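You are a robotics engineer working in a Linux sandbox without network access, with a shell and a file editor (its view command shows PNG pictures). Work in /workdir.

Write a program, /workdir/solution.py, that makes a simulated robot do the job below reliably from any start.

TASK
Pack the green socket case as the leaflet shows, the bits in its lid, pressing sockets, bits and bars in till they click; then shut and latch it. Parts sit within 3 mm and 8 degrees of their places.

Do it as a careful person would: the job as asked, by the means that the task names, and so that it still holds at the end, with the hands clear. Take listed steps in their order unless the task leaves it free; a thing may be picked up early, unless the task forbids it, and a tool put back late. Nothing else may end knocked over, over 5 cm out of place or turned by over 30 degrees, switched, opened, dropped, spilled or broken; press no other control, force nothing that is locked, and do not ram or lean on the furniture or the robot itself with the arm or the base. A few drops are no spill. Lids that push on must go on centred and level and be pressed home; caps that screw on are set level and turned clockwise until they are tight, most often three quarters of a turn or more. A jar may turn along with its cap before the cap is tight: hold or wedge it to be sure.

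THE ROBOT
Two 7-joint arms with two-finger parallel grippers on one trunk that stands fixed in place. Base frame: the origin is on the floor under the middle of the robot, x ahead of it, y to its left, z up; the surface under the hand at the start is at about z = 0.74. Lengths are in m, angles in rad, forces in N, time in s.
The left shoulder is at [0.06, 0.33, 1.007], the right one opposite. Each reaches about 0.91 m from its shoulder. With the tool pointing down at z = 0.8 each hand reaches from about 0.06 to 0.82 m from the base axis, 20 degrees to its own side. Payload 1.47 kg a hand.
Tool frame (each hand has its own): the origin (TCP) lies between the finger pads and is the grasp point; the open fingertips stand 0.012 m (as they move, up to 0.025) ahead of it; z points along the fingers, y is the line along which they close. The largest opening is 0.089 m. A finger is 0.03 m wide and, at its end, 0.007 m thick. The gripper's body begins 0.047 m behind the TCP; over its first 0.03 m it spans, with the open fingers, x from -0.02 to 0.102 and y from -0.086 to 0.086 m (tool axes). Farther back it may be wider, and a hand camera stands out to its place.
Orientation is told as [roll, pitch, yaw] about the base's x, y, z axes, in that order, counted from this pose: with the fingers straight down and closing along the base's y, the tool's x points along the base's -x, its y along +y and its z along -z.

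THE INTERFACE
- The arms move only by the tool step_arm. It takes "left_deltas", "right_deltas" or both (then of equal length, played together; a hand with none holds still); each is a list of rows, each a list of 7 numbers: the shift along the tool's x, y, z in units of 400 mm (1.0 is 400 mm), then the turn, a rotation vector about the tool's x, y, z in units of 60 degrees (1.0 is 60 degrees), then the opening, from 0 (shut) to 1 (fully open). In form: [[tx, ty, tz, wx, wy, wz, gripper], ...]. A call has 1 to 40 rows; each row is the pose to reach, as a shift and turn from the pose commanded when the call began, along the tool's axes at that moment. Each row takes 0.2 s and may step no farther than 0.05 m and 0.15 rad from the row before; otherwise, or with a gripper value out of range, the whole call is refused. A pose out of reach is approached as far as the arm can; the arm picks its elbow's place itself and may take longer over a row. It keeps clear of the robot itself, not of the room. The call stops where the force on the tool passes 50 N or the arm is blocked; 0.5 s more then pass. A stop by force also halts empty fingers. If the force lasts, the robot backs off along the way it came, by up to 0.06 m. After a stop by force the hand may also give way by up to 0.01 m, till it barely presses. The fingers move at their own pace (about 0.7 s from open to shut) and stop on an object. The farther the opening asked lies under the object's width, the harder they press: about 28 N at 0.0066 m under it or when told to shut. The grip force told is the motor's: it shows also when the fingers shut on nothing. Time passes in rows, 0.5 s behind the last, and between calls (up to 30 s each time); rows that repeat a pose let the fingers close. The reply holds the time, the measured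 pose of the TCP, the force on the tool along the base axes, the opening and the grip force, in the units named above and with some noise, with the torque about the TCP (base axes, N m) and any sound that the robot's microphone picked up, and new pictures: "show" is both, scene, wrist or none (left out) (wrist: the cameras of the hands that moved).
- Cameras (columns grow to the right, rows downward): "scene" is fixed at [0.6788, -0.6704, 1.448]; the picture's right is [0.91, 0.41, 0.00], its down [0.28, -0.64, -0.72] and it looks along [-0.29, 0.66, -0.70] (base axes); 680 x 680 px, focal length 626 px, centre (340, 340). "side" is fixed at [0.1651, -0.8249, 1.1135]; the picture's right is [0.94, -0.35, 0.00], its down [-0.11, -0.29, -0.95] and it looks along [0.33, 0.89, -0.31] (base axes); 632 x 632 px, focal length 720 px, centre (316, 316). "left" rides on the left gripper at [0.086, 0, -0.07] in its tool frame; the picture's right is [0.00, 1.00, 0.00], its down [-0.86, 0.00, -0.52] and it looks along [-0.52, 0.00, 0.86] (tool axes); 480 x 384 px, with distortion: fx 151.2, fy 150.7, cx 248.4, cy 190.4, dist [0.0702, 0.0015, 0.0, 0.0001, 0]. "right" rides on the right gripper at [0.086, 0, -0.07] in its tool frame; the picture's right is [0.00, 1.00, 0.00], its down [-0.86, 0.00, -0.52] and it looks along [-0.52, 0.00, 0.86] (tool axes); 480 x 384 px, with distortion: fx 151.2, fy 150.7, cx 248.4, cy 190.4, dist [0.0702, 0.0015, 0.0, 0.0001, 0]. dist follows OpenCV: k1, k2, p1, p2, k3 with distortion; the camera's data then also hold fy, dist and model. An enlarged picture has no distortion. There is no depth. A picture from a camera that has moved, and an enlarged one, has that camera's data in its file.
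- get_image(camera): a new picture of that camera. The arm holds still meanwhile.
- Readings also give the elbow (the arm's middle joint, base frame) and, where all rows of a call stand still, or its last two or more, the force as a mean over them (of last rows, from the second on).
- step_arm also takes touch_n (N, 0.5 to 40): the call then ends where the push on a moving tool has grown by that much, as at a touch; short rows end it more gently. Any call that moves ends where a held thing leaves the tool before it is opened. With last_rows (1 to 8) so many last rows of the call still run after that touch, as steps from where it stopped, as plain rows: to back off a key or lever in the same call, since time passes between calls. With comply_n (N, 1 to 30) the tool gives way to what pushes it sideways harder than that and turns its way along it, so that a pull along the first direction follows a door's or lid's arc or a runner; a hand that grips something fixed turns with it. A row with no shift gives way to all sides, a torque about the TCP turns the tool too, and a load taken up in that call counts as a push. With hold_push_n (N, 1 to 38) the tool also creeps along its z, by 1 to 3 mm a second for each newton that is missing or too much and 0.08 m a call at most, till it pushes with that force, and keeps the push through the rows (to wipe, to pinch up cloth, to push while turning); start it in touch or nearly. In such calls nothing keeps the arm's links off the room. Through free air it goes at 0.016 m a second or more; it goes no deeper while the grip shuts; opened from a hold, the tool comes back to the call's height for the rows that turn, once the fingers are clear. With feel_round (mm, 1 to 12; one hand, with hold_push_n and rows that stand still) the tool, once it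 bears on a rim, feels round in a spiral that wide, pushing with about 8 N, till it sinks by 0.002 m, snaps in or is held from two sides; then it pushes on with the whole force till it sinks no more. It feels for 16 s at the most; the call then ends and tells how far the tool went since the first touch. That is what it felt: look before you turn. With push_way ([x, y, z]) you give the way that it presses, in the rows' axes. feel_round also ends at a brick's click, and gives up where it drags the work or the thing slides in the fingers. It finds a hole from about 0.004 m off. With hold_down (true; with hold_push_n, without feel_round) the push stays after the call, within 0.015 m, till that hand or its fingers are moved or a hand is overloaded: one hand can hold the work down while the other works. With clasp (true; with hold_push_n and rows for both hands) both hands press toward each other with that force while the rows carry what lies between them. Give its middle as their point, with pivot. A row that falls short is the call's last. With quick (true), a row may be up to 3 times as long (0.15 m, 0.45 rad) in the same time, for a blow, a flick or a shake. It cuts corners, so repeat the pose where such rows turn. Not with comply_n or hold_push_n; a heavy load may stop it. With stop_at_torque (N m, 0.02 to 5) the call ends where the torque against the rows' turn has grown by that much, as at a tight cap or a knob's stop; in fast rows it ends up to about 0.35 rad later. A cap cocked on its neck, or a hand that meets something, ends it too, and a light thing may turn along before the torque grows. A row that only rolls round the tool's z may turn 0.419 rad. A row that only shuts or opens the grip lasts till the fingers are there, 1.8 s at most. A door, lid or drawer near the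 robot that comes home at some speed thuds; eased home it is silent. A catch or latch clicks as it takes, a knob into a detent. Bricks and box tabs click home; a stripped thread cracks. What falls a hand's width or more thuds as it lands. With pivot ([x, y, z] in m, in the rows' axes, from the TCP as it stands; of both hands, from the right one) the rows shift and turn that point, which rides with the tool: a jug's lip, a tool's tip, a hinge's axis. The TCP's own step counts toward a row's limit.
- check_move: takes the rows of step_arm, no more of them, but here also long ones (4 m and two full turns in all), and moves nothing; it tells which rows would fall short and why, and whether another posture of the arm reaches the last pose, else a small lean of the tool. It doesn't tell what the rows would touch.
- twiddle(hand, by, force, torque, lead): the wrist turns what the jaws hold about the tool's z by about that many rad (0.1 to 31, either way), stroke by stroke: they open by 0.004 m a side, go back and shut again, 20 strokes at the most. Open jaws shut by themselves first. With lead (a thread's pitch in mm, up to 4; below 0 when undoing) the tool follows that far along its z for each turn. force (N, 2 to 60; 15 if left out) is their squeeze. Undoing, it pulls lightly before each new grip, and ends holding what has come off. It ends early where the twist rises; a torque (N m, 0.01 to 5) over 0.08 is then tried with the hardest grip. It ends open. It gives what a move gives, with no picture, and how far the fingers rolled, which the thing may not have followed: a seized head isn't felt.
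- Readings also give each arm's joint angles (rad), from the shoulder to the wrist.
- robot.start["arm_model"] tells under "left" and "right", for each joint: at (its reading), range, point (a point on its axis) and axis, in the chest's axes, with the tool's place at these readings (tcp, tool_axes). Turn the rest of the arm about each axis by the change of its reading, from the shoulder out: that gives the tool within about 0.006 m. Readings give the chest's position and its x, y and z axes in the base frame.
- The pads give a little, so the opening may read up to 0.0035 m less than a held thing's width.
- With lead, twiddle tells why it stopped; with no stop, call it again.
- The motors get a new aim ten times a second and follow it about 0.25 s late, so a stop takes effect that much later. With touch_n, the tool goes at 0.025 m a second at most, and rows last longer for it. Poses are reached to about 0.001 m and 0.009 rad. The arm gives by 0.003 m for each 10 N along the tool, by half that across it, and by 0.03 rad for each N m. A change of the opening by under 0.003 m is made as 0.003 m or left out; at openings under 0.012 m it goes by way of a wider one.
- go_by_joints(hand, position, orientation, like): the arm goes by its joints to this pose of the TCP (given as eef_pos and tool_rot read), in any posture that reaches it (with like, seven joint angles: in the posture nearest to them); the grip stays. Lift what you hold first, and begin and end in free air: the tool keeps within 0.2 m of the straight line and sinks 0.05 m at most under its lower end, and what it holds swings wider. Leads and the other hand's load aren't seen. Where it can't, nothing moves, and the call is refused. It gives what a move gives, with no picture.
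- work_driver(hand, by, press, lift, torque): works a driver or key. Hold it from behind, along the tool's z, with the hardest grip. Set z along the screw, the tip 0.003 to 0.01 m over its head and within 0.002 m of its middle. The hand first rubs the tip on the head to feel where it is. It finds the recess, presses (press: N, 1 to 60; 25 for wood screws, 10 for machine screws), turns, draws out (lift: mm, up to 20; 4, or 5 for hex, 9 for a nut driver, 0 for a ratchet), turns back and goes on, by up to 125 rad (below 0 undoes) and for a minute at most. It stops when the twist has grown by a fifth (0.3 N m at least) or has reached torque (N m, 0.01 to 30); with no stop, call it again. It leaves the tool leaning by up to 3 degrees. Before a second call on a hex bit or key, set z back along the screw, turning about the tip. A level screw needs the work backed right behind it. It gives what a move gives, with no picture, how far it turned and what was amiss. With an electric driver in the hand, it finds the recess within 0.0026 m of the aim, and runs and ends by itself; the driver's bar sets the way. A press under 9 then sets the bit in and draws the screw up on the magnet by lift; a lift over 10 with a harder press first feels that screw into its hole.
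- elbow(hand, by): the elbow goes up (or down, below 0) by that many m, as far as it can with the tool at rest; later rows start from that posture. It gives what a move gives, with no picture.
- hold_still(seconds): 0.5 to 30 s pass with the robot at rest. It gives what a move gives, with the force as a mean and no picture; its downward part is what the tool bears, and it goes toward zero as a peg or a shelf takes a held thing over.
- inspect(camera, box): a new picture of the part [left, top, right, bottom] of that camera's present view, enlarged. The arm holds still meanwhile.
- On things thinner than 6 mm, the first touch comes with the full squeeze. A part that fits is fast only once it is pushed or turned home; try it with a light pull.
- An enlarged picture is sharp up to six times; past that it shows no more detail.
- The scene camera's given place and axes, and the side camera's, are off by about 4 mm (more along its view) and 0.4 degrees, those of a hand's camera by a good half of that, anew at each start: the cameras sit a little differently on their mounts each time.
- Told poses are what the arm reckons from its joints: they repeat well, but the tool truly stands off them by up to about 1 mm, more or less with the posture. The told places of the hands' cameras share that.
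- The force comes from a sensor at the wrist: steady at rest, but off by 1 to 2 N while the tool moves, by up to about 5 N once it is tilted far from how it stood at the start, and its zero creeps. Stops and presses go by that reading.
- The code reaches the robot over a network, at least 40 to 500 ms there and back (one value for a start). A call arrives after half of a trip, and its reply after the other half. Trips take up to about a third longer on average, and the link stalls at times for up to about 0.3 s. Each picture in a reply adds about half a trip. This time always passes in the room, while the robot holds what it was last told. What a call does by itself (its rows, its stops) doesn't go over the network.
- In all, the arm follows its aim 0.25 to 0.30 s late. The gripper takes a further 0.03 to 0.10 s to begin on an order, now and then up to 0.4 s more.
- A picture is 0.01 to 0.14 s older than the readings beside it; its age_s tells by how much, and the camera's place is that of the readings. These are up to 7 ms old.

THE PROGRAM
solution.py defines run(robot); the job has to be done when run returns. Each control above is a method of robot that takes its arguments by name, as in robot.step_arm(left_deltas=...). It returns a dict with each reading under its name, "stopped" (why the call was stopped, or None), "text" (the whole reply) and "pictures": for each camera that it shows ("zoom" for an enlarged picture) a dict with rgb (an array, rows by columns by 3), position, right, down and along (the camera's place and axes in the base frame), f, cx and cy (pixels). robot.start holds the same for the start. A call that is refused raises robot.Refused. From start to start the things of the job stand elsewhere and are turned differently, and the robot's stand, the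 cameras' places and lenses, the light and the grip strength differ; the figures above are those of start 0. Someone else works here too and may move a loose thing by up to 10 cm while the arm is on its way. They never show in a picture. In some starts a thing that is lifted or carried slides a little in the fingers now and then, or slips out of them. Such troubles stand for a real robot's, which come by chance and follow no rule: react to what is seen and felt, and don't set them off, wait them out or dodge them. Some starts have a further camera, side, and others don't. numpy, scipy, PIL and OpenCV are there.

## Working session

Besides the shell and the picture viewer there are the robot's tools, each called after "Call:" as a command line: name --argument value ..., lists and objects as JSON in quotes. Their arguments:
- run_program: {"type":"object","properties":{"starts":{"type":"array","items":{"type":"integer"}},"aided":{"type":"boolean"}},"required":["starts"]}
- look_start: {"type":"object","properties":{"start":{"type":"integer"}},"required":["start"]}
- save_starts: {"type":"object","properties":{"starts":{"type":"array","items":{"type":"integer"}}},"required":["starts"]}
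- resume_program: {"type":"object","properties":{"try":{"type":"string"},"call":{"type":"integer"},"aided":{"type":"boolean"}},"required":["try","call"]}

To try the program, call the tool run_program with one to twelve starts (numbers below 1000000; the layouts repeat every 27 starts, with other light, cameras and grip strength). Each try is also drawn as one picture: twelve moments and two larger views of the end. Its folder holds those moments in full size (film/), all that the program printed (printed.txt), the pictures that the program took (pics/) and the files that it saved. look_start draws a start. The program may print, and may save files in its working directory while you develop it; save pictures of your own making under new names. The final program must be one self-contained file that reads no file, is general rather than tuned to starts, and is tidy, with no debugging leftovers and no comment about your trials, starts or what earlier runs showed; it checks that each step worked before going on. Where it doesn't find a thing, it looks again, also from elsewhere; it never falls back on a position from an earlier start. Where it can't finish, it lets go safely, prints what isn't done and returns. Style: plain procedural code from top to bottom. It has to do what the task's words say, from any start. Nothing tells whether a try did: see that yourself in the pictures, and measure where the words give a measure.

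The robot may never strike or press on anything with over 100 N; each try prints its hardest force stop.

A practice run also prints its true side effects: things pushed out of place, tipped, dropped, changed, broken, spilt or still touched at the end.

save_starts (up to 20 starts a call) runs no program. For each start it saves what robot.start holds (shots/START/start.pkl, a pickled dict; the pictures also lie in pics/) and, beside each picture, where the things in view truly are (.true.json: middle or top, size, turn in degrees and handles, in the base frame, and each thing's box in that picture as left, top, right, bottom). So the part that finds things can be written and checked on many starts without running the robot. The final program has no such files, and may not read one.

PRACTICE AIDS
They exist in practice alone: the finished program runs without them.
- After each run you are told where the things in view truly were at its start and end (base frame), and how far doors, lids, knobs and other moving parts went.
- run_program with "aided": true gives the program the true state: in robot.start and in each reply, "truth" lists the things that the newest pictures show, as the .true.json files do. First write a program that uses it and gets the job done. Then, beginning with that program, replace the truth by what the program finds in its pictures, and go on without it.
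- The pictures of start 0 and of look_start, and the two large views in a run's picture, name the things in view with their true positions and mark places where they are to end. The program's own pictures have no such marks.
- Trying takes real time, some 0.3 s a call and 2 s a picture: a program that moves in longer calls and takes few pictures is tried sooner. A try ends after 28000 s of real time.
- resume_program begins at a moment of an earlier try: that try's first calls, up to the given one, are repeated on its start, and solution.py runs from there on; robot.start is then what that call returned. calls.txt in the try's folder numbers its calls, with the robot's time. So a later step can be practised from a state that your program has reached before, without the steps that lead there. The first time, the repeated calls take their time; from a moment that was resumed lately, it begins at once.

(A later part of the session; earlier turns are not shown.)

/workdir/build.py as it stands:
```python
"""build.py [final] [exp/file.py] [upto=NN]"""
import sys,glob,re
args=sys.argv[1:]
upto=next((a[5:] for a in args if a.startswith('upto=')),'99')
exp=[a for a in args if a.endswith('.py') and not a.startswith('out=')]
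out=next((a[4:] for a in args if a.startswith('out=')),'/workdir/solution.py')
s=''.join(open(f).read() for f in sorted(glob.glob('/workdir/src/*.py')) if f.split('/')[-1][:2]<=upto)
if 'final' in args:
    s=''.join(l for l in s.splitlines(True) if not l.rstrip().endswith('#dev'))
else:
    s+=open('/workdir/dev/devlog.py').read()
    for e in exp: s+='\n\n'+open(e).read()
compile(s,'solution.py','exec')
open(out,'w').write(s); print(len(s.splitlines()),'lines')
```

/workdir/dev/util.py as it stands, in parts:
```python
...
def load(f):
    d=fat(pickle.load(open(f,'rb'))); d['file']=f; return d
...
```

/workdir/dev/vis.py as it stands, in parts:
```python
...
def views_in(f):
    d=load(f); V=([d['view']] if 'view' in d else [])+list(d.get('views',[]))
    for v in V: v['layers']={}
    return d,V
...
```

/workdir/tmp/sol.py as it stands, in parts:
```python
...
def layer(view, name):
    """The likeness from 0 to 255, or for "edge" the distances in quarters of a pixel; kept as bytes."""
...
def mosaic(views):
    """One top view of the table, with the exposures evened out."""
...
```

Call:
run_program --starts '[158,159,160,161,164,167,169,171,179,182]'

```text
start 158: the program ran to its end; ended at 1447 s after 1094 calls; force stops 2, the hardest at 50 N; side effects: none; picture: runs/027_start158/film.png
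truly, at the start (base frame, m): green socket case middle [0.493, -0.03, 0.753], turned -88.0 degrees; large ratchet middle [0.679, -0.312, 0.753], turned -91.0 degrees; ten millimetre socket middle [0.42, 0.222, 0.748], turned 172.0 degrees; eleven millimetre socket middle [0.414, 0.142, 0.749], turned -103.0 degrees; twelve millimetre socket middle [0.757, 0.159, 0.749], turned 92.0 degrees; thirteen millimetre socket middle [0.5, 0.169, 0.75], turned 111.0 degrees; fourteen millimetre socket middle [0.666, 0.158, 0.75], turned 63.0 degrees; fifteen millimetre socket middle [0.534, 0.215, 0.751], turned -10.0 degrees; seventeen millimetre socket middle [0.611, 0.153, 0.752], turned -26.0 degrees; nineteen millimetre socket middle [0.482, 0.339, 0.755], turned -66.0 degrees; red bit socket middle [0.482, -0.313, 0.749], turned -176.0 degrees; orange bit socket middle [0.444, -0.443, 0.749], turned 63.0 degrees; yellow bit socket middle [0.546, -0.27, 0.749], turned -97.0 degrees; green bit socket middle [0.505, -0.421, 0.749], turned 158.0 degrees; blue bit socket middle [0.588, -0.375, 0.749], turned 88.0 degrees; purple bit socket middle [0.528, -0.223, 0.749], turned -71.0 degrees
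truly, at the end (base frame, m): green socket case middle [0.489, -0.029, 0.753], turned -87.0 degrees; large ratchet middle [0.445, -0.037, 0.759], turned -87.0 degrees; ten millimetre socket middle [0.533, 0.083, 0.76], turned -65.0 degrees; eleven millimetre socket middle [0.534, 0.053, 0.76], turned 75.0 degrees; twelve millimetre socket middle [0.548, 0.027, 0.754], turned -172.0 degrees; thirteen millimetre socket middle [0.537, -0.009, 0.76], turned -97.0 degrees; fourteen millimetre socket middle [0.538, -0.04, 0.76], turned 166.0 degrees; fifteen millimetre socket middle [0.54, -0.07, 0.761], turned 170.0 degrees; seventeen millimetre socket middle [0.541, -0.102, 0.76], turned 155.0 degrees; nineteen millimetre socket middle [0.543, -0.134, 0.76], turned -64.0 degrees; red bit socket middle [0.642, 0.083, 0.757], turned 93.0 degrees; orange bit socket middle [0.643, 0.048, 0.757], turned 93.0 degrees; yellow bit socket middle [0.645, 0.013, 0.757], turned 91.0 degrees; green bit socket middle [0.647, -0.022, 0.757], turned 94.0 degrees; blue bit socket middle [0.648, -0.057, 0.757], turned 92.0 degrees; purple bit socket middle [0.65, -0.092, 0.757], turned 92.0 degrees
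Setback with the 12 mm socket: it has slipped out of the fingers
Setback with the 12 mm socket: there is no way to take the 12 mm socket
Setback with the 12 mm socket: there is no way to take the 12 mm socket
Setback with the 12 mm socket: there is no way to take the 12 mm socket
Setback with the 12 mm socket: there is no way to take the 12 mm socket
Setback with the 12 mm socket: there is no way to take the 12 mm socket
Setback with the 12 mm socket: there is no way to take the 12 mm socket
Setback with the 14 mm socket: it has slipped out of the fingers
Setback with the long bar: it has slipped out of the fingers
Setback with the short bar: it has slipped out of the fingers
Setback with the 12 mm socket: there is no way to take the 12 mm socket
Setback with the 12 mm socket: there is no way to take the 12 mm socket
Setback with the 12 mm socket: there is no way to take the 12 mm socket
Setback with the 12 mm socket: there is no way to take the 12 mm socket
Setback with the 12 mm socket: there is no way to take the 12 mm socket
Setback with the 12 mm socket: there is no way to take the 12 mm socket
Setback with the 12 mm socket: there is no way to take the 12 mm socket
Setback with the 12 mm socket: there is no way to take the 12 mm socket
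Setback with the 12 mm socket: there is no way to take the 12 mm socket
Setback with the 12 mm socket: there is no way to take the 12 mm socket
Setback with the 12 mm socket: there is no way to take the 12 mm socket
Setback with the 12 mm socket: there is no way to take the 12 mm socket
Setback with the 12 mm socket: there is no way to take the 12 mm socket
Setback with the 12 mm socket: there is no way to take the 12 mm socket
Not done: the case is still open, and these are not packed: 12 mm socket

start 159: the program ran to its end; ended at 2242 s after 2068 calls; force stops 0; side effects: none; picture: runs/027_start159/film.png
truly, at the start (base frame, m): green socket case middle [0.389, -0.114, 0.753], turned -93.0 degrees; large ratchet middle [0.556, -0.386, 0.753], turned -88.0 degrees; ten millimetre socket middle [0.323, 0.131, 0.748], turned -30.0 degrees; eleven millimetre socket middle [0.549, 0.126, 0.749], turned -25.0 degrees; twelve millimetre socket middle [0.67, 0.01, 0.749], turned -108.0 degrees; thirteen millimetre socket middle [0.54, 0.048, 0.75], turned 18.0 degrees; fourteen millimetre socket middle [0.602, 0.095, 0.75], turned 13.0 degrees; fifteen millimetre socket middle [0.297, 0.209, 0.751], turned -61.0 degrees; seventeen millimetre socket middle [0.381, 0.202, 0.752], turned 57.0 degrees; nineteen millimetre socket middle [0.685, 0.068, 0.755], turned 139.0 degrees; red bit socket middle [0.375, -0.372, 0.749], turned 105.0 degrees; orange bit socket middle [0.423, -0.45, 0.749], turned -121.0 degrees; yellow bit socket middle [0.326, -0.32, 0.749], turned 73.0 degrees; green bit socket middle [0.374, -0.545, 0.749], turned -108.0 degrees; blue bit socket middle [0.498, -0.526, 0.749], turned 158.0 degrees; purple bit socket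 middle [0.335, -0.482, 0.749], turned 169.0 degrees
truly, at the end (base frame, m): green socket case middle [0.359, -0.113, 0.753], turned -92.0 degrees; large ratchet middle [0.314, -0.117, 0.759], turned -92.0 degrees; ten millimetre socket middle [0.412, -0.005, 0.76], turned -120.0 degrees; eleven millimetre socket middle [0.411, -0.035, 0.76], turned 154.0 degrees; twelve millimetre socket middle [0.409, -0.065, 0.76], turned 122.0 degrees; thirteen millimetre socket middle [0.408, -0.096, 0.76], turned -135.0 degrees; fourteen millimetre socket middle [0.407, -0.127, 0.76], turned -79.0 degrees; fifteen millimetre socket middle [0.405, -0.158, 0.76], turned 116.0 degrees; seventeen millimetre socket middle [0.404, -0.19, 0.76], turned -125.0 degrees; nineteen millimetre socket middle [0.403, -0.222, 0.76], turned 134.0 degrees; red bit socket middle [0.521, -0.014, 0.757], turned 88.0 degrees; orange bit socket middle [0.519, -0.049, 0.757], turned 88.0 degrees; yellow bit socket middle [0.377, -0.21, 0.77], turned 42.0 degrees; green bit socket middle [0.516, -0.119, 0.757], turned 89.0 degrees; blue bit socket middle [0.515, -0.154, 0.757], turned -116.0 degrees; purple bit socket middle [0.513, -0.189, 0.757], turned 89.0 degrees
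Setback with the 10 mm socket: it has slipped out of the fingers
Setback with the 10 mm socket: the fingers did not close on the 10 mm socket
Setback with the 10 mm socket: the 10 mm socket is not where it was
Setback with the 12 mm socket: it has slipped out of the fingers
Setback with the yellow bit: it has slipped out of the fingers
Setback with the yellow bit: the yellow bit is not where it was
Setback with the yellow bit: the yellow bit is not in view
Setback with the yellow bit: the yellow bit is not in view
Setback with the yellow bit: the yellow bit is not where it was
Setback with the yellow bit: the yellow bit is not in view
Setback with the yellow bit: the yellow bit is not in view
Setback with the blue bit: it has slipped out of the fingers
Setback with the yellow bit: the yellow bit is not in view
Setback with the yellow bit: the yellow bit is not in view
Setback with the yellow bit: the yellow bit is not in view
Setback with the yellow bit: the yellow bit is not in view
Setback with the yellow bit: the yellow bit is not where it was
Setback with the yellow bit: the yellow bit is not in view
Setback with the yellow bit: the yellow bit is not where it was
Setback with the yellow bit: the yellow bit is not where it was
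Setback with the yellow bit: the yellow bit is not where it was
Setback with the yellow bit: the yellow bit is not in view
Setback with the yellow bit: the yellow bit is not where it was
Setback with the yellow bit: the yellow bit is not where it was
Setback with the yellow bit: the yellow bit is not in view
Setback with the yellow bit: the yellow bit is not where it was
Not done: the case is still open, and these are not packed: yellow bit

start 160: the program ran to its end; ended at 1400 s after 1037 calls; force stops 0; side effects: none; picture: runs/027_start160/film.png
truly, at the start (base frame, m): green socket case middle [0.438, 0.1, 0.753], turned -90.0 degrees; large ratchet middle [0.609, -0.138, 0.753], turned -78.0 degrees; ten millimetre socket middle [0.369, 0.292, 0.748], turned -69.0 degrees; eleven millimetre socket middle [0.564, 0.35, 0.749], turned 49.0 degrees; twelve millimetre socket middle [0.352, 0.446, 0.749], turned -109.0 degrees; thirteen millimetre socket middle [0.458, 0.341, 0.75], turned 137.0 degrees; fourteen millimetre socket middle [0.365, 0.502, 0.75], turned 57.0 degrees; fifteen millimetre socket middle [0.502, 0.408, 0.751], turned 160.0 degrees; seventeen millimetre socket middle [0.402, 0.35, 0.752], turned -166.0 degrees; nineteen millimetre socket middle [0.734, 0.352, 0.755], turned -128.0 degrees; red bit socket middle [0.355, -0.152, 0.749], turned 86.0 degrees; orange bit socket middle [0.356, -0.342, 0.749], turned -97.0 degrees; yellow bit socket middle [0.432, -0.076, 0.749], turned 87.0 degrees; green bit socket middle [0.505, -0.1, 0.749], turned 153.0 degrees; blue bit socket middle [0.449, -0.203, 0.749], turned 142.0 degrees; purple bit socket middle [0.45, -0.265, 0.749], turned 99.0 degrees
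truly, at the end (base frame, m): green socket case middle [0.419, 0.101, 0.753], turned -90.0 degrees; large ratchet middle [0.374, 0.095, 0.759], turned -90.0 degrees; ten millimetre socket middle [0.467, 0.211, 0.76], turned 113.0 degrees; eleven millimetre socket middle [0.467, 0.181, 0.76], turned -131.0 degrees; twelve millimetre socket middle [0.467, 0.151, 0.76], turned 72.0 degrees; thirteen millimetre socket middle [0.467, 0.12, 0.76], turned -44.0 degrees; fourteen millimetre socket middle [0.467, 0.089, 0.76], turned -68.0 degrees; fifteen millimetre socket middle [0.468, 0.058, 0.76], turned -49.0 degrees; seventeen millimetre socket middle [0.467, 0.026, 0.761], turned -78.0 degrees; nineteen millimetre socket middle [0.468, -0.006, 0.76], turned -128.0 degrees; red bit socket middle [0.42, 0.206, 0.777], turned 90.0 degrees; orange bit socket middle [0.42, 0.171, 0.777], turned 90.0 degrees; yellow bit socket middle [0.42, 0.136, 0.777], turned 89.0 degrees; green bit socket middle [0.42, 0.101, 0.777], turned 90.0 degrees; blue bit socket middle [0.421, 0.066, 0.777], turned 90.0 degrees; purple bit socket middle [0.421, 0.031, 0.777], turned 90.0 degrees
Setback with the 14 mm socket: the fingers did not close on the 14 mm socket
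Setback with the 14 mm socket: the 14 mm socket is not where it was
Setback with the white bit: the white bit is not where it was
Setback with the white bit: the white bit is not where it was
The case is packed, shut and latched.

start 161: the program ran to its end; ended at 1758 s after 1095 calls; force stops 1, the hardest at 50 N; side effects: none; picture: runs/027_start161/film.png
truly, at the start (base frame, m): green socket case middle [0.517, 0.0, 0.753], turned -90.0 degrees; large ratchet middle [0.724, -0.303, 0.753], turned -88.0 degrees; ten millimetre socket middle [0.559, 0.304, 0.748], turned 36.0 degrees; eleven millimetre socket middle [0.571, 0.191, 0.749], turned -14.0 degrees; twelve millimetre socket middle [0.678, 0.206, 0.749], turned 171.0 degrees; thirteen millimetre socket middle [0.627, 0.236, 0.75], turned -22.0 degrees; fourteen millimetre socket middle [0.808, 0.186, 0.75], turned 112.0 degrees; fifteen millimetre socket middle [0.528, 0.238, 0.751], turned 123.0 degrees; seventeen millimetre socket middle [0.452, 0.181, 0.752], turned -89.0 degrees; nineteen millimetre socket middle [0.832, 0.107, 0.755], turned -24.0 degrees; red bit socket middle [0.513, -0.191, 0.749], turned -12.0 degrees; orange bit socket middle [0.656, -0.202, 0.749], turned -59.0 degrees; yellow bit socket middle [0.647, -0.41, 0.749], turned -104.0 degrees; green bit socket middle [0.541, -0.374, 0.749], turned 71.0 degrees; blue bit socket middle [0.651, -0.291, 0.749], turned 61.0 degrees; purple bit socket middle [0.447, -0.218, 0.749], turned 134.0 degrees
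truly, at the end (base frame, m): green socket case middle [0.537, 0.003, 0.753], turned -93.0 degrees; large ratchet middle [0.492, -0.001, 0.759], turned -93.0 degrees; ten millimetre socket middle [0.59, 0.11, 0.761], turned -116.0 degrees; eleven millimetre socket middle [0.589, 0.08, 0.76], turned 165.0 degrees; twelve millimetre socket middle [0.587, 0.049, 0.76], turned 20.0 degrees; thirteen millimetre socket middle [0.586, 0.019, 0.76], turned 153.0 degrees; fourteen millimetre socket middle [0.584, -0.012, 0.76], turned -70.0 degrees; fifteen millimetre socket middle [0.583, -0.044, 0.76], turned -118.0 degrees; seventeen millimetre socket middle [0.581, -0.075, 0.76], turned 160.0 degrees; nineteen millimetre socket middle [0.58, -0.107, 0.76], turned -28.0 degrees; red bit socket middle [0.543, 0.107, 0.777], turned 87.0 degrees; orange bit socket middle [0.541, 0.072, 0.777], turned 88.0 degrees; yellow bit socket middle [0.54, 0.037, 0.777], turned 87.0 degrees; green bit socket middle [0.538, 0.002, 0.777], turned 87.0 degrees; blue bit socket middle [0.536, -0.032, 0.777], turned 88.0 degrees; purple bit socket middle [0.535, -0.067, 0.777], turned 87.0 degrees
Setback with the 17 mm socket: the fingers did not close on the 17 mm socket
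Setback with the 17 mm socket: the 17 mm socket is not where it was
Setback with the lid: the latch flap is not between the fingers
Setback with the lid: the left hand was stopped: stopped in row 3 (left hand): the held thing left the tool; the commanded pose is now the measured one
The case is packed, shut and latched.

start 164: the program ran to its end; ended at 1532 s after 1040 calls; force stops 0; side effects: none; picture: runs/027_start164/film.png
truly, at the start (base frame, m): green socket case middle [0.473, 0.113, 0.753], turned -97.0 degrees; large ratchet middle [0.621, -0.219, 0.753], turned -94.0 degrees; ten millimetre socket middle [0.568, 0.486, 0.748], turned -124.0 degrees; eleven millimetre socket middle [0.545, 0.316, 0.749], turned -62.0 degrees; twelve millimetre socket middle [0.661, 0.459, 0.749], turned 131.0 degrees; thirteen millimetre socket middle [0.346, 0.256, 0.75], turned 54.0 degrees; fourteen millimetre socket middle [0.427, 0.394, 0.75], turned 33.0 degrees; fifteen millimetre socket middle [0.376, 0.322, 0.751], turned 125.0 degrees; seventeen millimetre socket middle [0.503, 0.406, 0.752], turned 180.0 degrees; nineteen millimetre socket middle [0.489, 0.343, 0.755], turned 22.0 degrees; red bit socket middle [0.454, -0.126, 0.749], turned 167.0 degrees; orange bit socket middle [0.399, -0.073, 0.749], turned 98.0 degrees; yellow bit socket middle [0.324, -0.109, 0.749], turned 1.0 degrees; green bit socket middle [0.357, -0.263, 0.749], turned -127.0 degrees; blue bit socket middle [0.355, -0.17, 0.749], turned 103.0 degrees; purple bit socket middle [0.443, -0.276, 0.749], turned -34.0 degrees
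truly, at the end (base frame, m): green socket case middle [0.471, 0.113, 0.753], turned -97.0 degrees; large ratchet middle [0.425, 0.114, 0.759], turned -97.0 degrees; ten millimetre socket middle [0.533, 0.217, 0.76], turned 47.0 degrees; eleven millimetre socket middle [0.529, 0.187, 0.76], turned 112.0 degrees; twelve millimetre socket middle [0.525, 0.156, 0.761], turned -85.0 degrees; thirteen millimetre socket middle [0.521, 0.126, 0.761], turned 73.0 degrees; fourteen millimetre socket middle [0.518, 0.095, 0.76], turned -76.0 degrees; fifteen millimetre socket middle [0.514, 0.064, 0.76], turned -61.0 degrees; seventeen millimetre socket middle [0.51, 0.033, 0.76], turned 51.0 degrees; nineteen millimetre socket middle [0.506, 0.001, 0.76], turned 15.0 degrees; red bit socket middle [0.485, 0.217, 0.777], turned 83.0 degrees; orange bit socket middle [0.481, 0.183, 0.777], turned 82.0 degrees; yellow bit socket middle [0.477, 0.148, 0.777], turned 84.0 degrees; green bit socket middle [0.472, 0.113, 0.777], turned 83.0 degrees; blue bit socket middle [0.468, 0.078, 0.777], turned 82.0 degrees; purple bit socket middle [0.464, 0.044, 0.777], turned 82.0 degrees
Setback with the 13 mm socket: it has slipped out of the fingers
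Setback with the 14 mm socket: the fingers did not close on the 14 mm socket
Setback with the 14 mm socket: the 14 mm socket is not where it was
Setback with the 14 mm socket: it has slipped out of the fingers
The case is packed, shut and latched.

start 167: the program ran to its end; ended at 1991 s after 1279 calls; force stops 0; side effects: none; picture: runs/027_start167/film.png
truly, at the start (base frame, m): green socket case middle [0.381, -0.005, 0.753], turned -92.0 degrees; large ratchet middle [0.585, -0.295, 0.753], turned -87.0 degrees; ten millimetre socket middle [0.262, -0.005, 0.748], turned 80.0 degrees; eleven millimetre socket middle [0.502, 0.332, 0.749], turned -160.0 degrees; twelve millimetre socket middle [0.607, 0.271, 0.749], turned -58.0 degrees; thirteen millimetre socket middle [0.501, 0.275, 0.75], turned -65.0 degrees; fourteen millimetre socket middle [0.704, 0.139, 0.75], turned -88.0 degrees; fifteen millimetre socket middle [0.658, 0.068, 0.751], turned 98.0 degrees; seventeen millimetre socket middle [0.383, 0.319, 0.752], turned 119.0 degrees; nineteen millimetre socket middle [0.437, 0.31, 0.755], turned 10.0 degrees; red bit socket middle [0.314, -0.251, 0.749], turned -111.0 degrees; orange bit socket middle [0.459, -0.178, 0.749], turned -118.0 degrees; yellow bit socket middle [0.38, -0.185, 0.749], turned 101.0 degrees; green bit socket middle [0.443, -0.338, 0.749], turned -83.0 degrees; blue bit socket middle [0.375, -0.434, 0.749], turned -54.0 degrees; purple bit socket middle [0.343, -0.312, 0.749], turned 61.0 degrees
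truly, at the end (base frame, m): green socket case middle [0.353, -0.003, 0.753], turned -92.0 degrees; large ratchet middle [0.307, -0.008, 0.759], turned -91.0 degrees; ten millimetre socket middle [0.404, 0.105, 0.76], turned -72.0 degrees; eleven millimetre socket middle [0.403, 0.075, 0.76], turned 45.0 degrees; twelve millimetre socket middle [0.402, 0.045, 0.76], turned 121.0 degrees; thirteen millimetre socket middle [0.401, 0.014, 0.76], turned 113.0 degrees; fourteen millimetre socket middle [0.401, -0.017, 0.761], turned -73.0 degrees; fifteen millimetre socket middle [0.4, -0.048, 0.76], turned -84.0 degrees; seventeen millimetre socket middle [0.399, -0.08, 0.76], turned -70.0 degrees; nineteen millimetre socket middle [0.398, -0.111, 0.76], turned 3.0 degrees; red bit socket middle [0.357, 0.102, 0.777], turned 88.0 degrees; orange bit socket middle [0.356, 0.067, 0.777], turned 88.0 degrees; yellow bit socket middle [0.355, 0.032, 0.777], turned 87.0 degrees; green bit socket middle [0.354, -0.003, 0.777], turned 88.0 degrees; blue bit socket middle [0.353, -0.038, 0.777], turned 88.0 degrees; purple bit socket middle [0.352, -0.073, 0.777], turned 87.0 degrees
Setback with the 10 mm socket: something lies where the part was to be put down
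Setback with the 14 mm socket: it has slipped out of the fingers
Setback with the 14 mm socket: it has slipped out of the fingers
Setback with the 17 mm socket: the 17 mm socket has not gone home
Setback with the 17 mm socket: the 17 mm socket has slid in the fingers
Setback with the 17 mm socket: the 17 mm socket has not gone home
Setback with the 17 mm socket: the 17 mm socket has slid in the fingers
Setback with the long bar: the long bar is not where it was
The case is packed, shut and latched.

start 169: the program ran to its end; ended at 1531 s after 907 calls; force stops 1, the hardest at 50 N; side effects: none; picture: runs/027_start169/film.png
truly, at the start (base frame, m): green socket case middle [0.438, -0.1, 0.753], turned -90.0 degrees; large ratchet middle [0.625, -0.346, 0.753], turned -94.0 degrees; ten millimetre socket middle [0.483, 0.137, 0.748], turned 152.0 degrees; eleven millimetre socket middle [0.529, 0.1, 0.749], turned 91.0 degrees; twelve millimetre socket middle [0.407, 0.138, 0.749], turned 81.0 degrees; thirteen millimetre socket middle [0.522, 0.205, 0.75], turned -56.0 degrees; fourteen millimetre socket middle [0.584, 0.086, 0.75], turned -5.0 degrees; fifteen millimetre socket middle [0.454, 0.231, 0.751], turned 151.0 degrees; seventeen millimetre socket middle [0.715, -0.01, 0.752], turned 114.0 degrees; nineteen millimetre socket middle [0.717, 0.248, 0.755], turned -177.0 degrees; red bit socket middle [0.501, -0.351, 0.749], turned -177.0 degrees; orange bit socket middle [0.504, -0.298, 0.749], turned 95.0 degrees; yellow bit socket middle [0.374, -0.468, 0.749], turned 63.0 degrees; green bit socket middle [0.4, -0.303, 0.749], turned 10.0 degrees; blue bit socket middle [0.391, -0.391, 0.749], turned -144.0 degrees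; purple bit socket middle [0.327, -0.356, 0.749], turned 93.0 degrees
truly, at the end (base frame, m): green socket case middle [0.438, -0.1, 0.753], turned -90.0 degrees; large ratchet middle [0.394, -0.105, 0.759], turned -90.0 degrees; ten millimetre socket middle [0.487, 0.01, 0.76], turned -27.0 degrees; eleven millimetre socket middle [0.487, -0.02, 0.76], turned -58.0 degrees; twelve millimetre socket middle [0.487, -0.051, 0.76], turned -99.0 degrees; thirteen millimetre socket middle [0.487, -0.081, 0.76], turned 126.0 degrees; fourteen millimetre socket middle [0.487, -0.112, 0.76], turned -155.0 degrees; fifteen millimetre socket middle [0.487, -0.144, 0.76], turned -27.0 degrees; seventeen millimetre socket middle [0.487, -0.175, 0.76], turned -96.0 degrees; nineteen millimetre socket middle [0.487, -0.207, 0.76], turned -137.0 degrees; red bit socket middle [0.44, 0.005, 0.777], turned 90.0 degrees; orange bit socket middle [0.44, -0.03, 0.777], turned 90.0 degrees; yellow bit socket middle [0.44, -0.065, 0.777], turned 89.0 degrees; green bit socket middle [0.44, -0.1, 0.777], turned 91.0 degrees; blue bit socket middle [0.44, -0.135, 0.777], turned 89.0 degrees; purple bit socket middle [0.44, -0.17, 0.777], turned 90.0 degrees
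Setback with the 19 mm socket: the 19 mm socket has not gone home
Setback with the 19 mm socket: the left hand was stopped: the arm fell short
The case is packed, shut and latched.

start 171: the program ran to its end; ended at 1265 s after 972 calls; force stops 1, the hardest at 50 N; side effects: none; picture: runs/027_start171/film.png
truly, at the start (base frame, m): green socket case middle [0.501, 0.025, 0.753], turned -87.0 degrees; large ratchet middle [0.673, -0.291, 0.753], turned -93.0 degrees; ten millimetre socket middle [0.368, 0.119, 0.748], turned -160.0 degrees; eleven millimetre socket middle [0.635, 0.334, 0.749], turned 117.0 degrees; twelve millimetre socket middle [0.701, 0.309, 0.749], turned -174.0 degrees; thirteen millimetre socket middle [0.58, 0.211, 0.75], turned 162.0 degrees; fourteen millimetre socket middle [0.387, -0.01, 0.75], turned 64.0 degrees; fifteen millimetre socket middle [0.499, 0.25, 0.751], turned -23.0 degrees; seventeen millimetre socket middle [0.39, 0.264, 0.752], turned -60.0 degrees; nineteen millimetre socket middle [0.379, 0.362, 0.755], turned -41.0 degrees; red bit socket middle [0.417, -0.185, 0.749], turned -135.0 degrees; orange bit socket middle [0.457, -0.289, 0.749], turned -44.0 degrees; yellow bit socket middle [0.379, -0.086, 0.749], turned -28.0 degrees; green bit socket middle [0.59, -0.26, 0.749], turned 5.0 degrees; blue bit socket middle [0.535, -0.22, 0.749], turned 82.0 degrees; purple bit socket middle [0.467, -0.21, 0.749], turned -178.0 degrees
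truly, at the end (base frame, m): green socket case middle [0.458, 0.022, 0.753], turned -86.0 degrees; large ratchet middle [0.413, 0.013, 0.759], turned -86.0 degrees; ten millimetre socket middle [0.5, 0.135, 0.76], turned 55.0 degrees; eleven millimetre socket middle [0.501, 0.105, 0.76], turned -62.0 degrees; twelve millimetre socket middle [0.504, 0.074, 0.76], turned 39.0 degrees; thirteen millimetre socket middle [0.506, 0.044, 0.76], turned 18.0 degrees; fourteen millimetre socket middle [0.508, 0.013, 0.76], turned -112.0 degrees; fifteen millimetre socket middle [0.51, -0.019, 0.76], turned 101.0 degrees; seventeen millimetre socket middle [0.512, -0.05, 0.76], turned 154.0 degrees; nineteen millimetre socket middle [0.514, -0.082, 0.76], turned -37.0 degrees; red bit socket middle [0.453, 0.127, 0.777], turned 93.0 degrees; orange bit socket middle [0.455, 0.092, 0.777], turned 95.0 degrees; yellow bit socket middle [0.458, 0.057, 0.777], turned 93.0 degrees; green bit socket middle [0.46, 0.022, 0.777], turned 94.0 degrees; blue bit socket middle [0.462, -0.013, 0.777], turned 95.0 degrees; purple bit socket middle [0.465, -0.048, 0.777], turned 93.0 degrees
Setback with the long bar: the long bar is not where it was
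The case is packed, shut and latched.

start 179: the program ran to its end; ended at 4448 s after 2744 calls; force stops 1, the hardest at 50 N; side effects: set socket on the floor; socket set leaflet was pushed out of place; picture: runs/027_start179/film.png
truly, at the start (base frame, m): green socket case middle [0.437, -0.044, 0.753], turned -89.0 degrees; large ratchet middle [0.606, -0.338, 0.753], turned -84.0 degrees; ten millimetre socket middle [0.517, 0.196, 0.748], turned 97.0 degrees; eleven millimetre socket middle [0.332, -0.033, 0.749], turned 88.0 degrees; twelve millimetre socket middle [0.308, 0.007, 0.749], turned 53.0 degrees; thirteen millimetre socket middle [0.375, 0.211, 0.75], turned 20.0 degrees; fourteen millimetre socket middle [0.404, 0.148, 0.75], turned -54.0 degrees; fifteen millimetre socket middle [0.354, 0.161, 0.751], turned 6.0 degrees; seventeen millimetre socket middle [0.349, 0.328, 0.752], turned -156.0 degrees; nineteen millimetre socket middle [0.535, 0.315, 0.755], turned 132.0 degrees; red bit socket middle [0.462, -0.445, 0.749], turned 145.0 degrees; orange bit socket middle [0.523, -0.235, 0.749], turned -150.0 degrees; yellow bit socket middle [0.357, -0.227, 0.749], turned 90.0 degrees; green bit socket middle [0.478, -0.349, 0.749], turned -161.0 degrees; blue bit socket middle [0.373, -0.442, 0.749], turned -43.0 degrees; purple bit socket middle [0.431, -0.285, 0.749], turned 18.0 degrees
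truly, at the end (base frame, m): green socket case middle [0.408, -0.046, 0.753], turned -90.0 degrees; large ratchet middle [0.362, -0.052, 0.759], turned -89.0 degrees; ten millimetre socket middle [0.455, 0.064, 0.76], turned -83.0 degrees; eleven millimetre socket middle [0.563, -0.003, 0.009], turned -30.0 degrees; twelve millimetre socket middle [0.216, 0.02, 0.055], turned -128.0 degrees; thirteen millimetre socket middle [0.456, -0.027, 0.76], turned -128.0 degrees; fourteen millimetre socket middle [0.456, -0.058, 0.761], turned 126.0 degrees; fifteen millimetre socket middle [0.456, -0.089, 0.76], turned -175.0 degrees; seventeen millimetre socket middle [0.457, -0.121, 0.76], turned -6.0 degrees; nineteen millimetre socket middle [0.457, -0.153, 0.761], turned 133.0 degrees; red bit socket middle [0.564, 0.06, 0.757], turned 91.0 degrees; orange bit socket middle [0.565, 0.025, 0.757], turned 90.0 degrees; yellow bit socket middle [0.565, -0.01, 0.757], turned 90.0 degrees; green bit socket middle [0.565, -0.045, 0.757], turned 89.0 degrees; blue bit socket middle [0.565, -0.08, 0.757], turned 91.0 degrees; purple bit socket middle [0.566, -0.115, 0.757], turned 91.0 degrees
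s not where it was
Setback with the 12 mm socket: the 12 mm socket is not where it was
Setback with the 12 mm socket: the 12 mm socket is not where it was
Setback with the 12 mm socket: the 12 mm socket is not where it was
Setback with the 12 mm socket: the 12 mm socket is not where it was
Setback with the 12 mm socket: the 12 mm socket is not where it was
Setback with the 12 mm socket: the 12 mm socket is not where it was
Setback with the 12 mm socket: the 12 mm socket is not where it was
Setback with the 15 mm socket: the 15 mm socket is not where it was
Setback with the purple bit: the fingers did not close on the purple bit
Setback with the purple bit: the purple bit is not where it was
Setback with the 11 mm socket: the 11 mm socket is not where it was
Setback with the 11 mm socket: the 11 mm socket is not where it was
Setback with the 11 mm socket: the fingers did not close on the 11 mm socket
Setback with the 11 mm socket: the fingers did not close on the 11 mm socket
Setback with the 11 mm socket: the 11 mm socket is not where it was
Setback with the 12 mm socket: the 12 mm socket is not where it was
Setback with the 12 mm socket: the 12 mm socket is not where it was
Setback with the 12 mm socket: the 12 mm socket is not where it was
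Setback with the 12 mm socket: the 12 mm socket is not where it was
Setback with the 12 mm socket: the 12 mm socket is not where it was
Setback with the 12 mm socket: the 12 mm socket is not where it was
Setback with the 12 mm socket: the fingers did not close on the 12 mm socket
Setback with the 11 mm socket: the fingers did not close on the 11 mm socket
Setback with the 11 mm socket: the fingers did not close on the 11 mm socket
Setback with the 11 mm socket: the 11 mm socket is not where it was
Setback with the 11 mm socket: the 11 mm socket is not where it was
Setback with the 11 mm socket: the fingers did not close on the 11 mm socket
Setback with the 12 mm socket: the 12 mm socket is not where it was
Setback with the 12 mm socket: the 12 mm socket is not where it was
Setback with the 12 mm socket: the 12 mm socket is not where it was
Setback with the 12 mm socket: the 12 mm socket is not where it was
Setback with the 12 mm socket: the fingers did not close on the 12 mm socket
Setback with the 12 mm socket: the fingers did not close on the 12 mm socket
Setback with the 12 mm socket: the fingers did not close on the 12 mm socket
Not done: the case is still open, and these are not packed: 11 mm socket, 12 mm socket

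start 182: the program ran to its end; ended at 1169 s after 983 calls; force stops 1, the hardest at 50 N; side effects: none; picture: runs/027_start182/film.png
truly, at the start (base frame, m): green socket case middle [0.488, 0.0, 0.753], turned -90.0 degrees; large ratchet middle [0.651, -0.393, 0.753], turned -85.0 degrees; ten millimetre socket middle [0.599, 0.163, 0.748], turned 132.0 degrees; eleven millimetre socket middle [0.523, 0.402, 0.749], turned -72.0 degrees; twelve millimetre socket middle [0.489, 0.227, 0.749], turned 154.0 degrees; thirteen millimetre socket middle [0.428, 0.347, 0.75], turned -63.0 degrees; fourteen millimetre socket middle [0.716, 0.179, 0.75], turned -13.0 degrees; fifteen millimetre socket middle [0.772, 0.235, 0.751], turned -75.0 degrees; seventeen millimetre socket middle [0.386, 0.175, 0.752], turned -150.0 degrees; nineteen millimetre socket middle [0.521, 0.28, 0.755], turned 168.0 degrees; red bit socket middle [0.529, -0.276, 0.749], turned -122.0 degrees; orange bit socket middle [0.385, -0.084, 0.749], turned 6.0 degrees; yellow bit socket middle [0.459, -0.26, 0.749], turned -157.0 degrees; green bit socket middle [0.505, -0.382, 0.749], turned 42.0 degrees; blue bit socket middle [0.572, -0.195, 0.749], turned -1.0 degrees; purple bit socket middle [0.637, -0.166, 0.749], turned 111.0 degrees
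truly, at the end (base frame, m): green socket case middle [0.486, 0.0, 0.753], turned -90.0 degrees; large ratchet middle [0.44, -0.005, 0.759], turned -90.0 degrees; ten millimetre socket middle [0.534, 0.11, 0.76], turned -48.0 degrees; eleven millimetre socket middle [0.534, 0.08, 0.76], turned 108.0 degrees; twelve millimetre socket middle [0.534, 0.05, 0.76], turned -84.0 degrees; thirteen millimetre socket middle [0.534, 0.019, 0.76], turned 148.0 degrees; fourteen millimetre socket middle [0.535, -0.012, 0.76], turned 136.0 degrees; fifteen millimetre socket middle [0.535, -0.043, 0.76], turned 104.0 degrees; seventeen millimetre socket middle [0.535, -0.075, 0.76], turned 58.0 degrees; nineteen millimetre socket middle [0.535, -0.107, 0.76], turned 168.0 degrees; red bit socket middle [0.487, 0.105, 0.777], turned 90.0 degrees; orange bit socket middle [0.487, 0.07, 0.777], turned 91.0 degrees; yellow bit socket middle [0.487, 0.035, 0.777], turned 92.0 degrees; green bit socket middle [0.488, 0.0, 0.777], turned 90.0 degrees; blue bit socket middle [0.488, -0.035, 0.777], turned 89.0 degrees; purple bit socket middle [0.488, -0.07, 0.777], turned 90.0 degrees
Setback with the 14 mm socket: the fingers did not close on the 14 mm socket
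Setback with the 14 mm socket: the 14 mm socket is not where it was
The case is packed, shut and latched.
```

```bash
cd /workdir; cat dev/key.sh dev/lg.sh; bash dev/key.sh 027_start179 | head -50 | cut -c1-220
```

```text
#!/bin/bash
# key.sh run  : the key lines only
grep -vE "^\[ *[0-9]+\] +#|calibrate|^\[ *[0-9]+\] match|latch options|case score" runs/$1/log.txt | sed 's/^\[ *[0-9]*\] *//; s/ mm socket//; s/ deg//' | cut -c1-${2:-100}
#!/bin/bash
# lg.sh run from to
awk "/$2/,/$3/" runs/$1/log.txt | sed 's/^\[ *[0-9]*\] *//; s/ q ([^)]*)//; s/ M ([^)]*)//; s/stops so far: [0-9]*, the hardest at [0-9]* N//; s/stopped in row [0-9]* ([a-z]* hand)://' | cut -c1-${4:-150}
survey (438.9 -44.8 740.0) []
--- move 10 left (0 0) cost 0.0 seat
sight 10 (0.9 -1.1 -6.5) 90.0 0.72
--- move 10 left (0 55) cost 3.4 (568.0 176.0 755.0)
sight 10 (-0.0 -0.1 0.0) 0.5 0.72
held 10 (-0.1 0.4 0.1) 1.5 0.64
put down at (-0.1)
--- move 10 left (0 0) cost 0.0 seat
sight 10 (0.6 0.4 0.0) 0.0 0.65
case (-0.9 1.1 -0.7) -0.0 0.80
held 10 (-0.0 0.2 0.3) 0.2 0.77
case (-0.1 -0.5 -0.4) 0.1 0.79
held 10 (-0.0 -0.1 -0.2) 0.1 0.76
contact 10 (-0.0 0.3 7.6)
case (0.1 0.3 -0.5) -0.0 0.80
held 10 (-0.1 0.1 -0.1) 0.8 0.72
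on peg (0.0 -0.7 6.2) 0.7
lean (-0 -1) 0.79
top at (6.0)
===== 10 clicked True
--- move 11 left (0 45) cost 8.0 (280.0 -80.0 749.0)
sight 11 (-2.1 0.3 0.0) 0.6 0.69
held 11 (-1.0 -0.2 0.1) 0.5 0.71
put down at (-2.5)
--- move 11 left (-0 -35) cost 3.5 (280.0 -80.0 755.0)
sight 11 (-5.2 3.5 0.0) 69.9 0.37
!!!!! the 11 is not where it was
survey (439.2 -44.7 740.0) []
--- move 11 left (-0 55) cost 10.7 (488.0 160.0 749.0)
case (-1.3 -0.3 -0.0) -0.2 0.82
sight 11 (-5.4 -3.9 -2.6) 23.8 0.55
--- move 11 left (0 55) cost 12.4 (488.0 160.0 749.0)
case (-0.1 -0.6 -0.7) 0.1 0.83
sight 11 (-0.6 -0.3 0.4) 3.6 0.58
!!!!! the fingers did not close on the 11
--- move 11 left (0 -35) cost 12.1 (488.0 160.0 749.0)
case (0.4 1.4 -0.9) 0.1 0.79
sight 11 (0.1 1.4 1.7) 16.1 0.57
--- move 11 left (0 0) cost 12.6 (488.0 160.0 755.0)
case (-0.6 -0.3 -0.2) -0.2 0.80
sight 11 (-0.3 -1.3 -0.4) 27.7 0.56
--- move 11 left (-0 -25) cost 12.7 (488.0 160.0 755.0)
case (0.8 0.5 -1.1) 0.0 0.79
sight 11 (0.3 1.2 1.1) 28.6 0.58
--- move 11 left (0 0) cost 12.1 (488.0 160.0 755.0)
case (-0.8 -0.7 -0.4) -0.1 0.80
sight 11 (-0.4 -1.4 -0.4) 29.1 0.55
--- move 11 left (0 25) cost 12.5 (488.0 160.0 755.0)
case (0.9 -0.8 -0.2) 0.1 0.81
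sight 11 (0.7 -0.2 -2.0) 28.3 0.56
```

View /workdir/runs/027_start179/film.png

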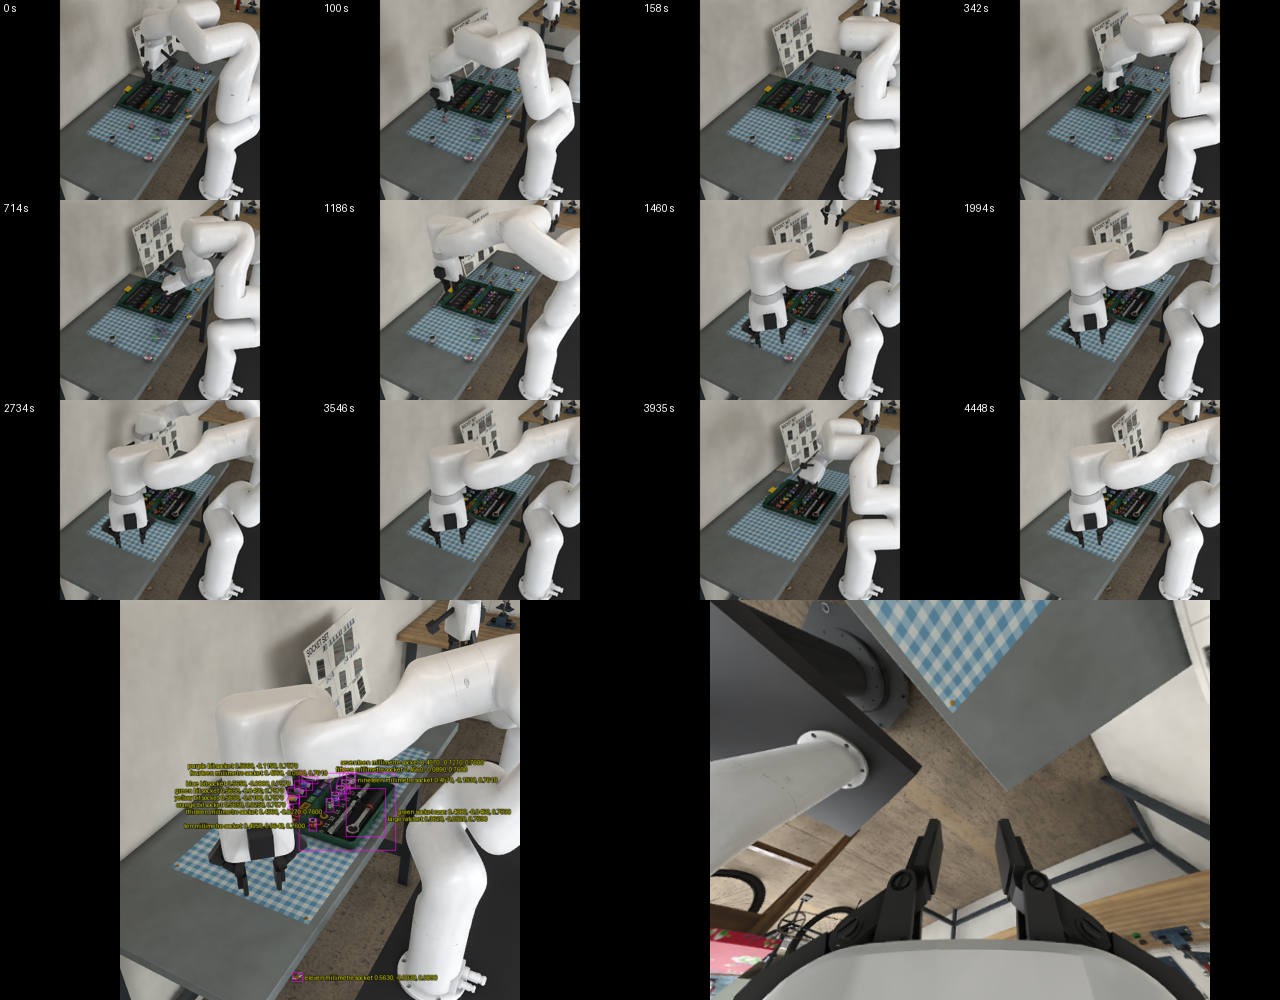

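```bash
cd /workdir && cat dev/vis.py | head -60; cat > tmp/room1.py <<'E'
import sys; sys.path.insert(0,'/workdir/dev')
from vis import *
for run in sorted(glob.glob('/workdir/runs/027*')+glob.glob('/workdir/runs/024*')):
    ks=sorted(glob.glob(run+'/k*.pkl'))
    for k in ks:
        j=pickle.load(open(k,'rb'))
        if 'room' in j: break
    r=j['room']; print(run[-3:],np.round(r['cloth'][0][:2],3),np.round(r['cloth'][1][:2],3),np.round(r['cloth'][1][:2]-r['cloth'][0][:2],3),round(r['wall'],3),r['leaflet'] and np.round(r['leaflet'],3), np.round(j['case'][:2,3],3))
run='/workdir/runs/027_start179'
d,V=views_in(sorted(glob.glob(run+'/d*_survey.pkl'))[0])
top=mosaic(V[:24]); im=np.uint8(np.clip(top['rgb'],0,255)); m=layer(top,'cloth')
out=np.hstack([im[::-1,::-1],np.dstack([m]*3)[::-1,::-1]])
cv2.imwrite('/workdir/tmp/s1.png',out[...,::-1])
E
timeout 200 python3 tmp/room1.py
```

```text
import sys,subprocess; sys.path.insert(0,'/workdir/dev')
from util import *
subprocess.run([sys.executable,'/workdir/build.py','out=/workdir/tmp/sol.py'],stdout=subprocess.DEVNULL,check=True)
from sol import *
import sol
np.set_printoptions(precision=2,suppress=True,linewidth=200)
NUM=dict(ten=0,eleven=1,twelve=2,thirteen=3,fourteen=4,fifteen=5,seventeen=6,nineteen=7)
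def survey_data(s,run='014'):
    d=loads(f'/workdir/runs/{run}_start{s}/*survey.pkl')[0]
    for k in ('views','fingers','close'):
        for v in d[k]: v['layers']={}
    st=start(s); job={'left':{},'right':{}}; note_readings(job,st); d['cal']={}
    for h in HANDS:
        M0=inverse(job[h]['pose'])@camera_pose(st['pictures'][h]); V=[v for k in ('views','fingers','close') for v in d[k] if v['hand']==h]
        for v in V: v['tool']=v['camera']@inverse(M0)
        E=[-(inverse(v['tool'])@fit([v],finger_model(v['width']),[v['tool']]*4,(2.5,2.5,2.5,0,0,0),v['tool'])[0])[:3,3] for v in d['fingers'] if v['hand']==h and v['width']>.05]
        e=np.mean(E,0); d['cal'][h]=(M0,e)
        for v in V: v['camera']=shift(*v['tool'][:3,:3]@e)@v['camera']
    return d
def true_pose(t):
    n=t['name']
    if 'case' in n: return shift(*t['centre'][:2],.74)@turn(z=(t['yaw']+90)*DEG)@shift(.0015,-.0005)
    if 'bit' in n: return shift(*t['centre'])@turn(z=(t['yaw']-90)*DEG)
    if 'milli' in n and t['tilt']<45: return shift(*t['centre'])@turn(y=-np.pi/2)
    return shift(*t['centre'])@turn(z=t['yaw']*DEG)
def true_model(n):
    if 'case' in n: return case_model()
    if 'bit' in n: return bit_model(n.split()[0])
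    if 'ratchet' in n: return ratchet_model()
    if 'bar' in n: return bar_model(150 if 'long' in n else 75)
    a,c,w=SOCKETS[NUM[n.split()[0]]]; return socket_model(a,c,w/2)
def overlay(v,items,size=480,pad=15,lines=False,text='',hidden=(),crop=True):
    """items: (model, pose)"""
    P=[];M=[]
    for m,T in items:
        p,_,sh,b=aspect(v,clear_pixels(v,hidden),m,T[None]); P.append(project(v,apply(T,p[0]))[0][sh[0]]); M.append(m[sh[0]])
    P=np.vstack(P+[np.zeros((0,2))]); M=np.vstack(M+[np.zeros((0,12))])
    if len(P) and crop: c=(P.min(0)+P.max(0))/2; h=max(np.ptp(P[:,0])/2,np.ptp(P[:,1])/2*1.25)+pad
    else: c=np.array([240,192]); h=240
    k=size/2/h; A=np.array([[k,0,size/2-k*c[0]],[0,k,size*.4-k*c[1]]])
    im=(255*(v['rgb']/255.)**.75).astype(np.uint8)
    if lines: im[layer(v,'lines')]=(255,0,255)
    o=cv2.warpAffine(im,A,(size,int(size*.8)),flags=cv2.INTER_LINEAR)
    for p,m in zip(P@A[:,:2].T+A[:,2],M):
        if m[10]==0: cv2.circle(o,tuple(np.int32(p*16)),20,(0,255,0),-1,cv2.LINE_AA,4)
    cv2.putText(o,text,(3,14),0,.45,(0,0,0),3); cv2.putText(o,text,(3,14),0,.45,(255,255,0),1); return o

def old_view(f,cal):
    v=asview(load(f)); M0,e=cal[v['hand']]; v['tool']=v['camera']@inverse(M0); v['camera']=shift(*v['tool'][:3,:3]@e)@v['camera']; v['layers']={}; v['file']=f.split('/')[-1][:-4]; return v

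def state(f):
    import pickle
    job=pickle.load(open(f,'rb')); M={p['name']:p['model'] for p in leaflet_parts()}
    for p in job['parts']: p['model']=M[p['name']]
    return job
def views_in(f):
    d=load(f); V=([d['view']] if 'view' in d else [])+list(d.get('views',[]))
    for v in V: v['layers']={}
    return d,V
def true_case(s):
142 [ 0.32 -0.48] [0.67 0.28] [0.35 0.76] 0.796 [ 0.68 -0.26] [ 0.44 -0.1 ]
143 [ 0.32 -0.43] [0.68 0.33] [0.35 0.76] 0.796 [ 0.68 -0.22] [ 0.45 -0.04]
144 [ 0.37 -0.38] [0.73 0.38] [0.36 0.76] 0.846 [ 0.73 -0.16] [0.5  0.03]
147 [ 0.27 -0.33] [0.63 0.43] [0.36 0.76] 0.75 [ 0.63 -0.1 ] [0.41 0.05]
148 [ 0.31 -0.43] [0.68 0.44] [0.37 0.87] 0.798 [ 0.68 -0.23] [ 0.47 -0.06]
149 [ 0.36 -0.33] [0.84 0.61] [0.48 0.94] 0.974 None [0.51 0.04]
150 [ 0.32 -0.28] [0.68 0.48] [0.36 0.76] 0.798 [ 0.68 -0.04] [0.47 0.12]
151 [ 0.32 -0.43] [0.68 0.33] [0.36 0.76] 0.794 [ 0.68 -0.22] [ 0.44 -0.05]
152 [ 0.32 -0.43] [0.68 0.33] [0.36 0.76] 0.798 [ 0.67 -0.21] [ 0.44 -0.05]
154 [ 0.32 -0.43] [0.68 0.33] [0.36 0.76] 0.794 [ 0.68 -0.21] [ 0.43 -0.01]
158 [ 0.37 -0.43] [0.73 0.33] [0.35 0.76] 0.846 [ 0.74 -0.23] [ 0.49 -0.03]
159 [ 0.27 -0.48] [0.63 0.28] [0.36 0.76] 0.748 [ 0.63 -0.26] [ 0.39 -0.12]
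160 [ 0.32 -0.28] [0.68 0.48] [0.35 0.76] 0.798 [ 0.68 -0.03] [0.44 0.1 ]
161 [ 0.42 -0.38] [0.78 0.38] [0.36 0.76] 0.898 [ 0.78 -0.16] [0.52 0.  ]
164 [ 0.32 -0.28] [0.68 0.48] [0.36 0.76] 0.794 [ 0.68 -0.04] [0.47 0.11]
167 [ 0.27 -0.38] [0.63 0.38] [0.35 0.76] 0.748 [ 0.63 -0.16] [ 0.38 -0.  ]
169 [ 0.32 -0.48] [0.67 0.28] [0.35 0.76] 0.796 [ 0.68 -0.29] [ 0.44 -0.1 ]
171 [ 0.37 -0.38] [0.73 0.38] [0.35 0.76] 0.846 [ 0.74 -0.16] [0.5  0.02]
179 [ 0.2  -0.43] [0.96 0.61] [0.76 1.04] 0.882 None [ 0.44 -0.04]
182 [ 0.37 -0.38] [0.73 0.38] [0.36 0.76] 0.85 [ 0.73 -0.16] [0.49 0.  ]
```

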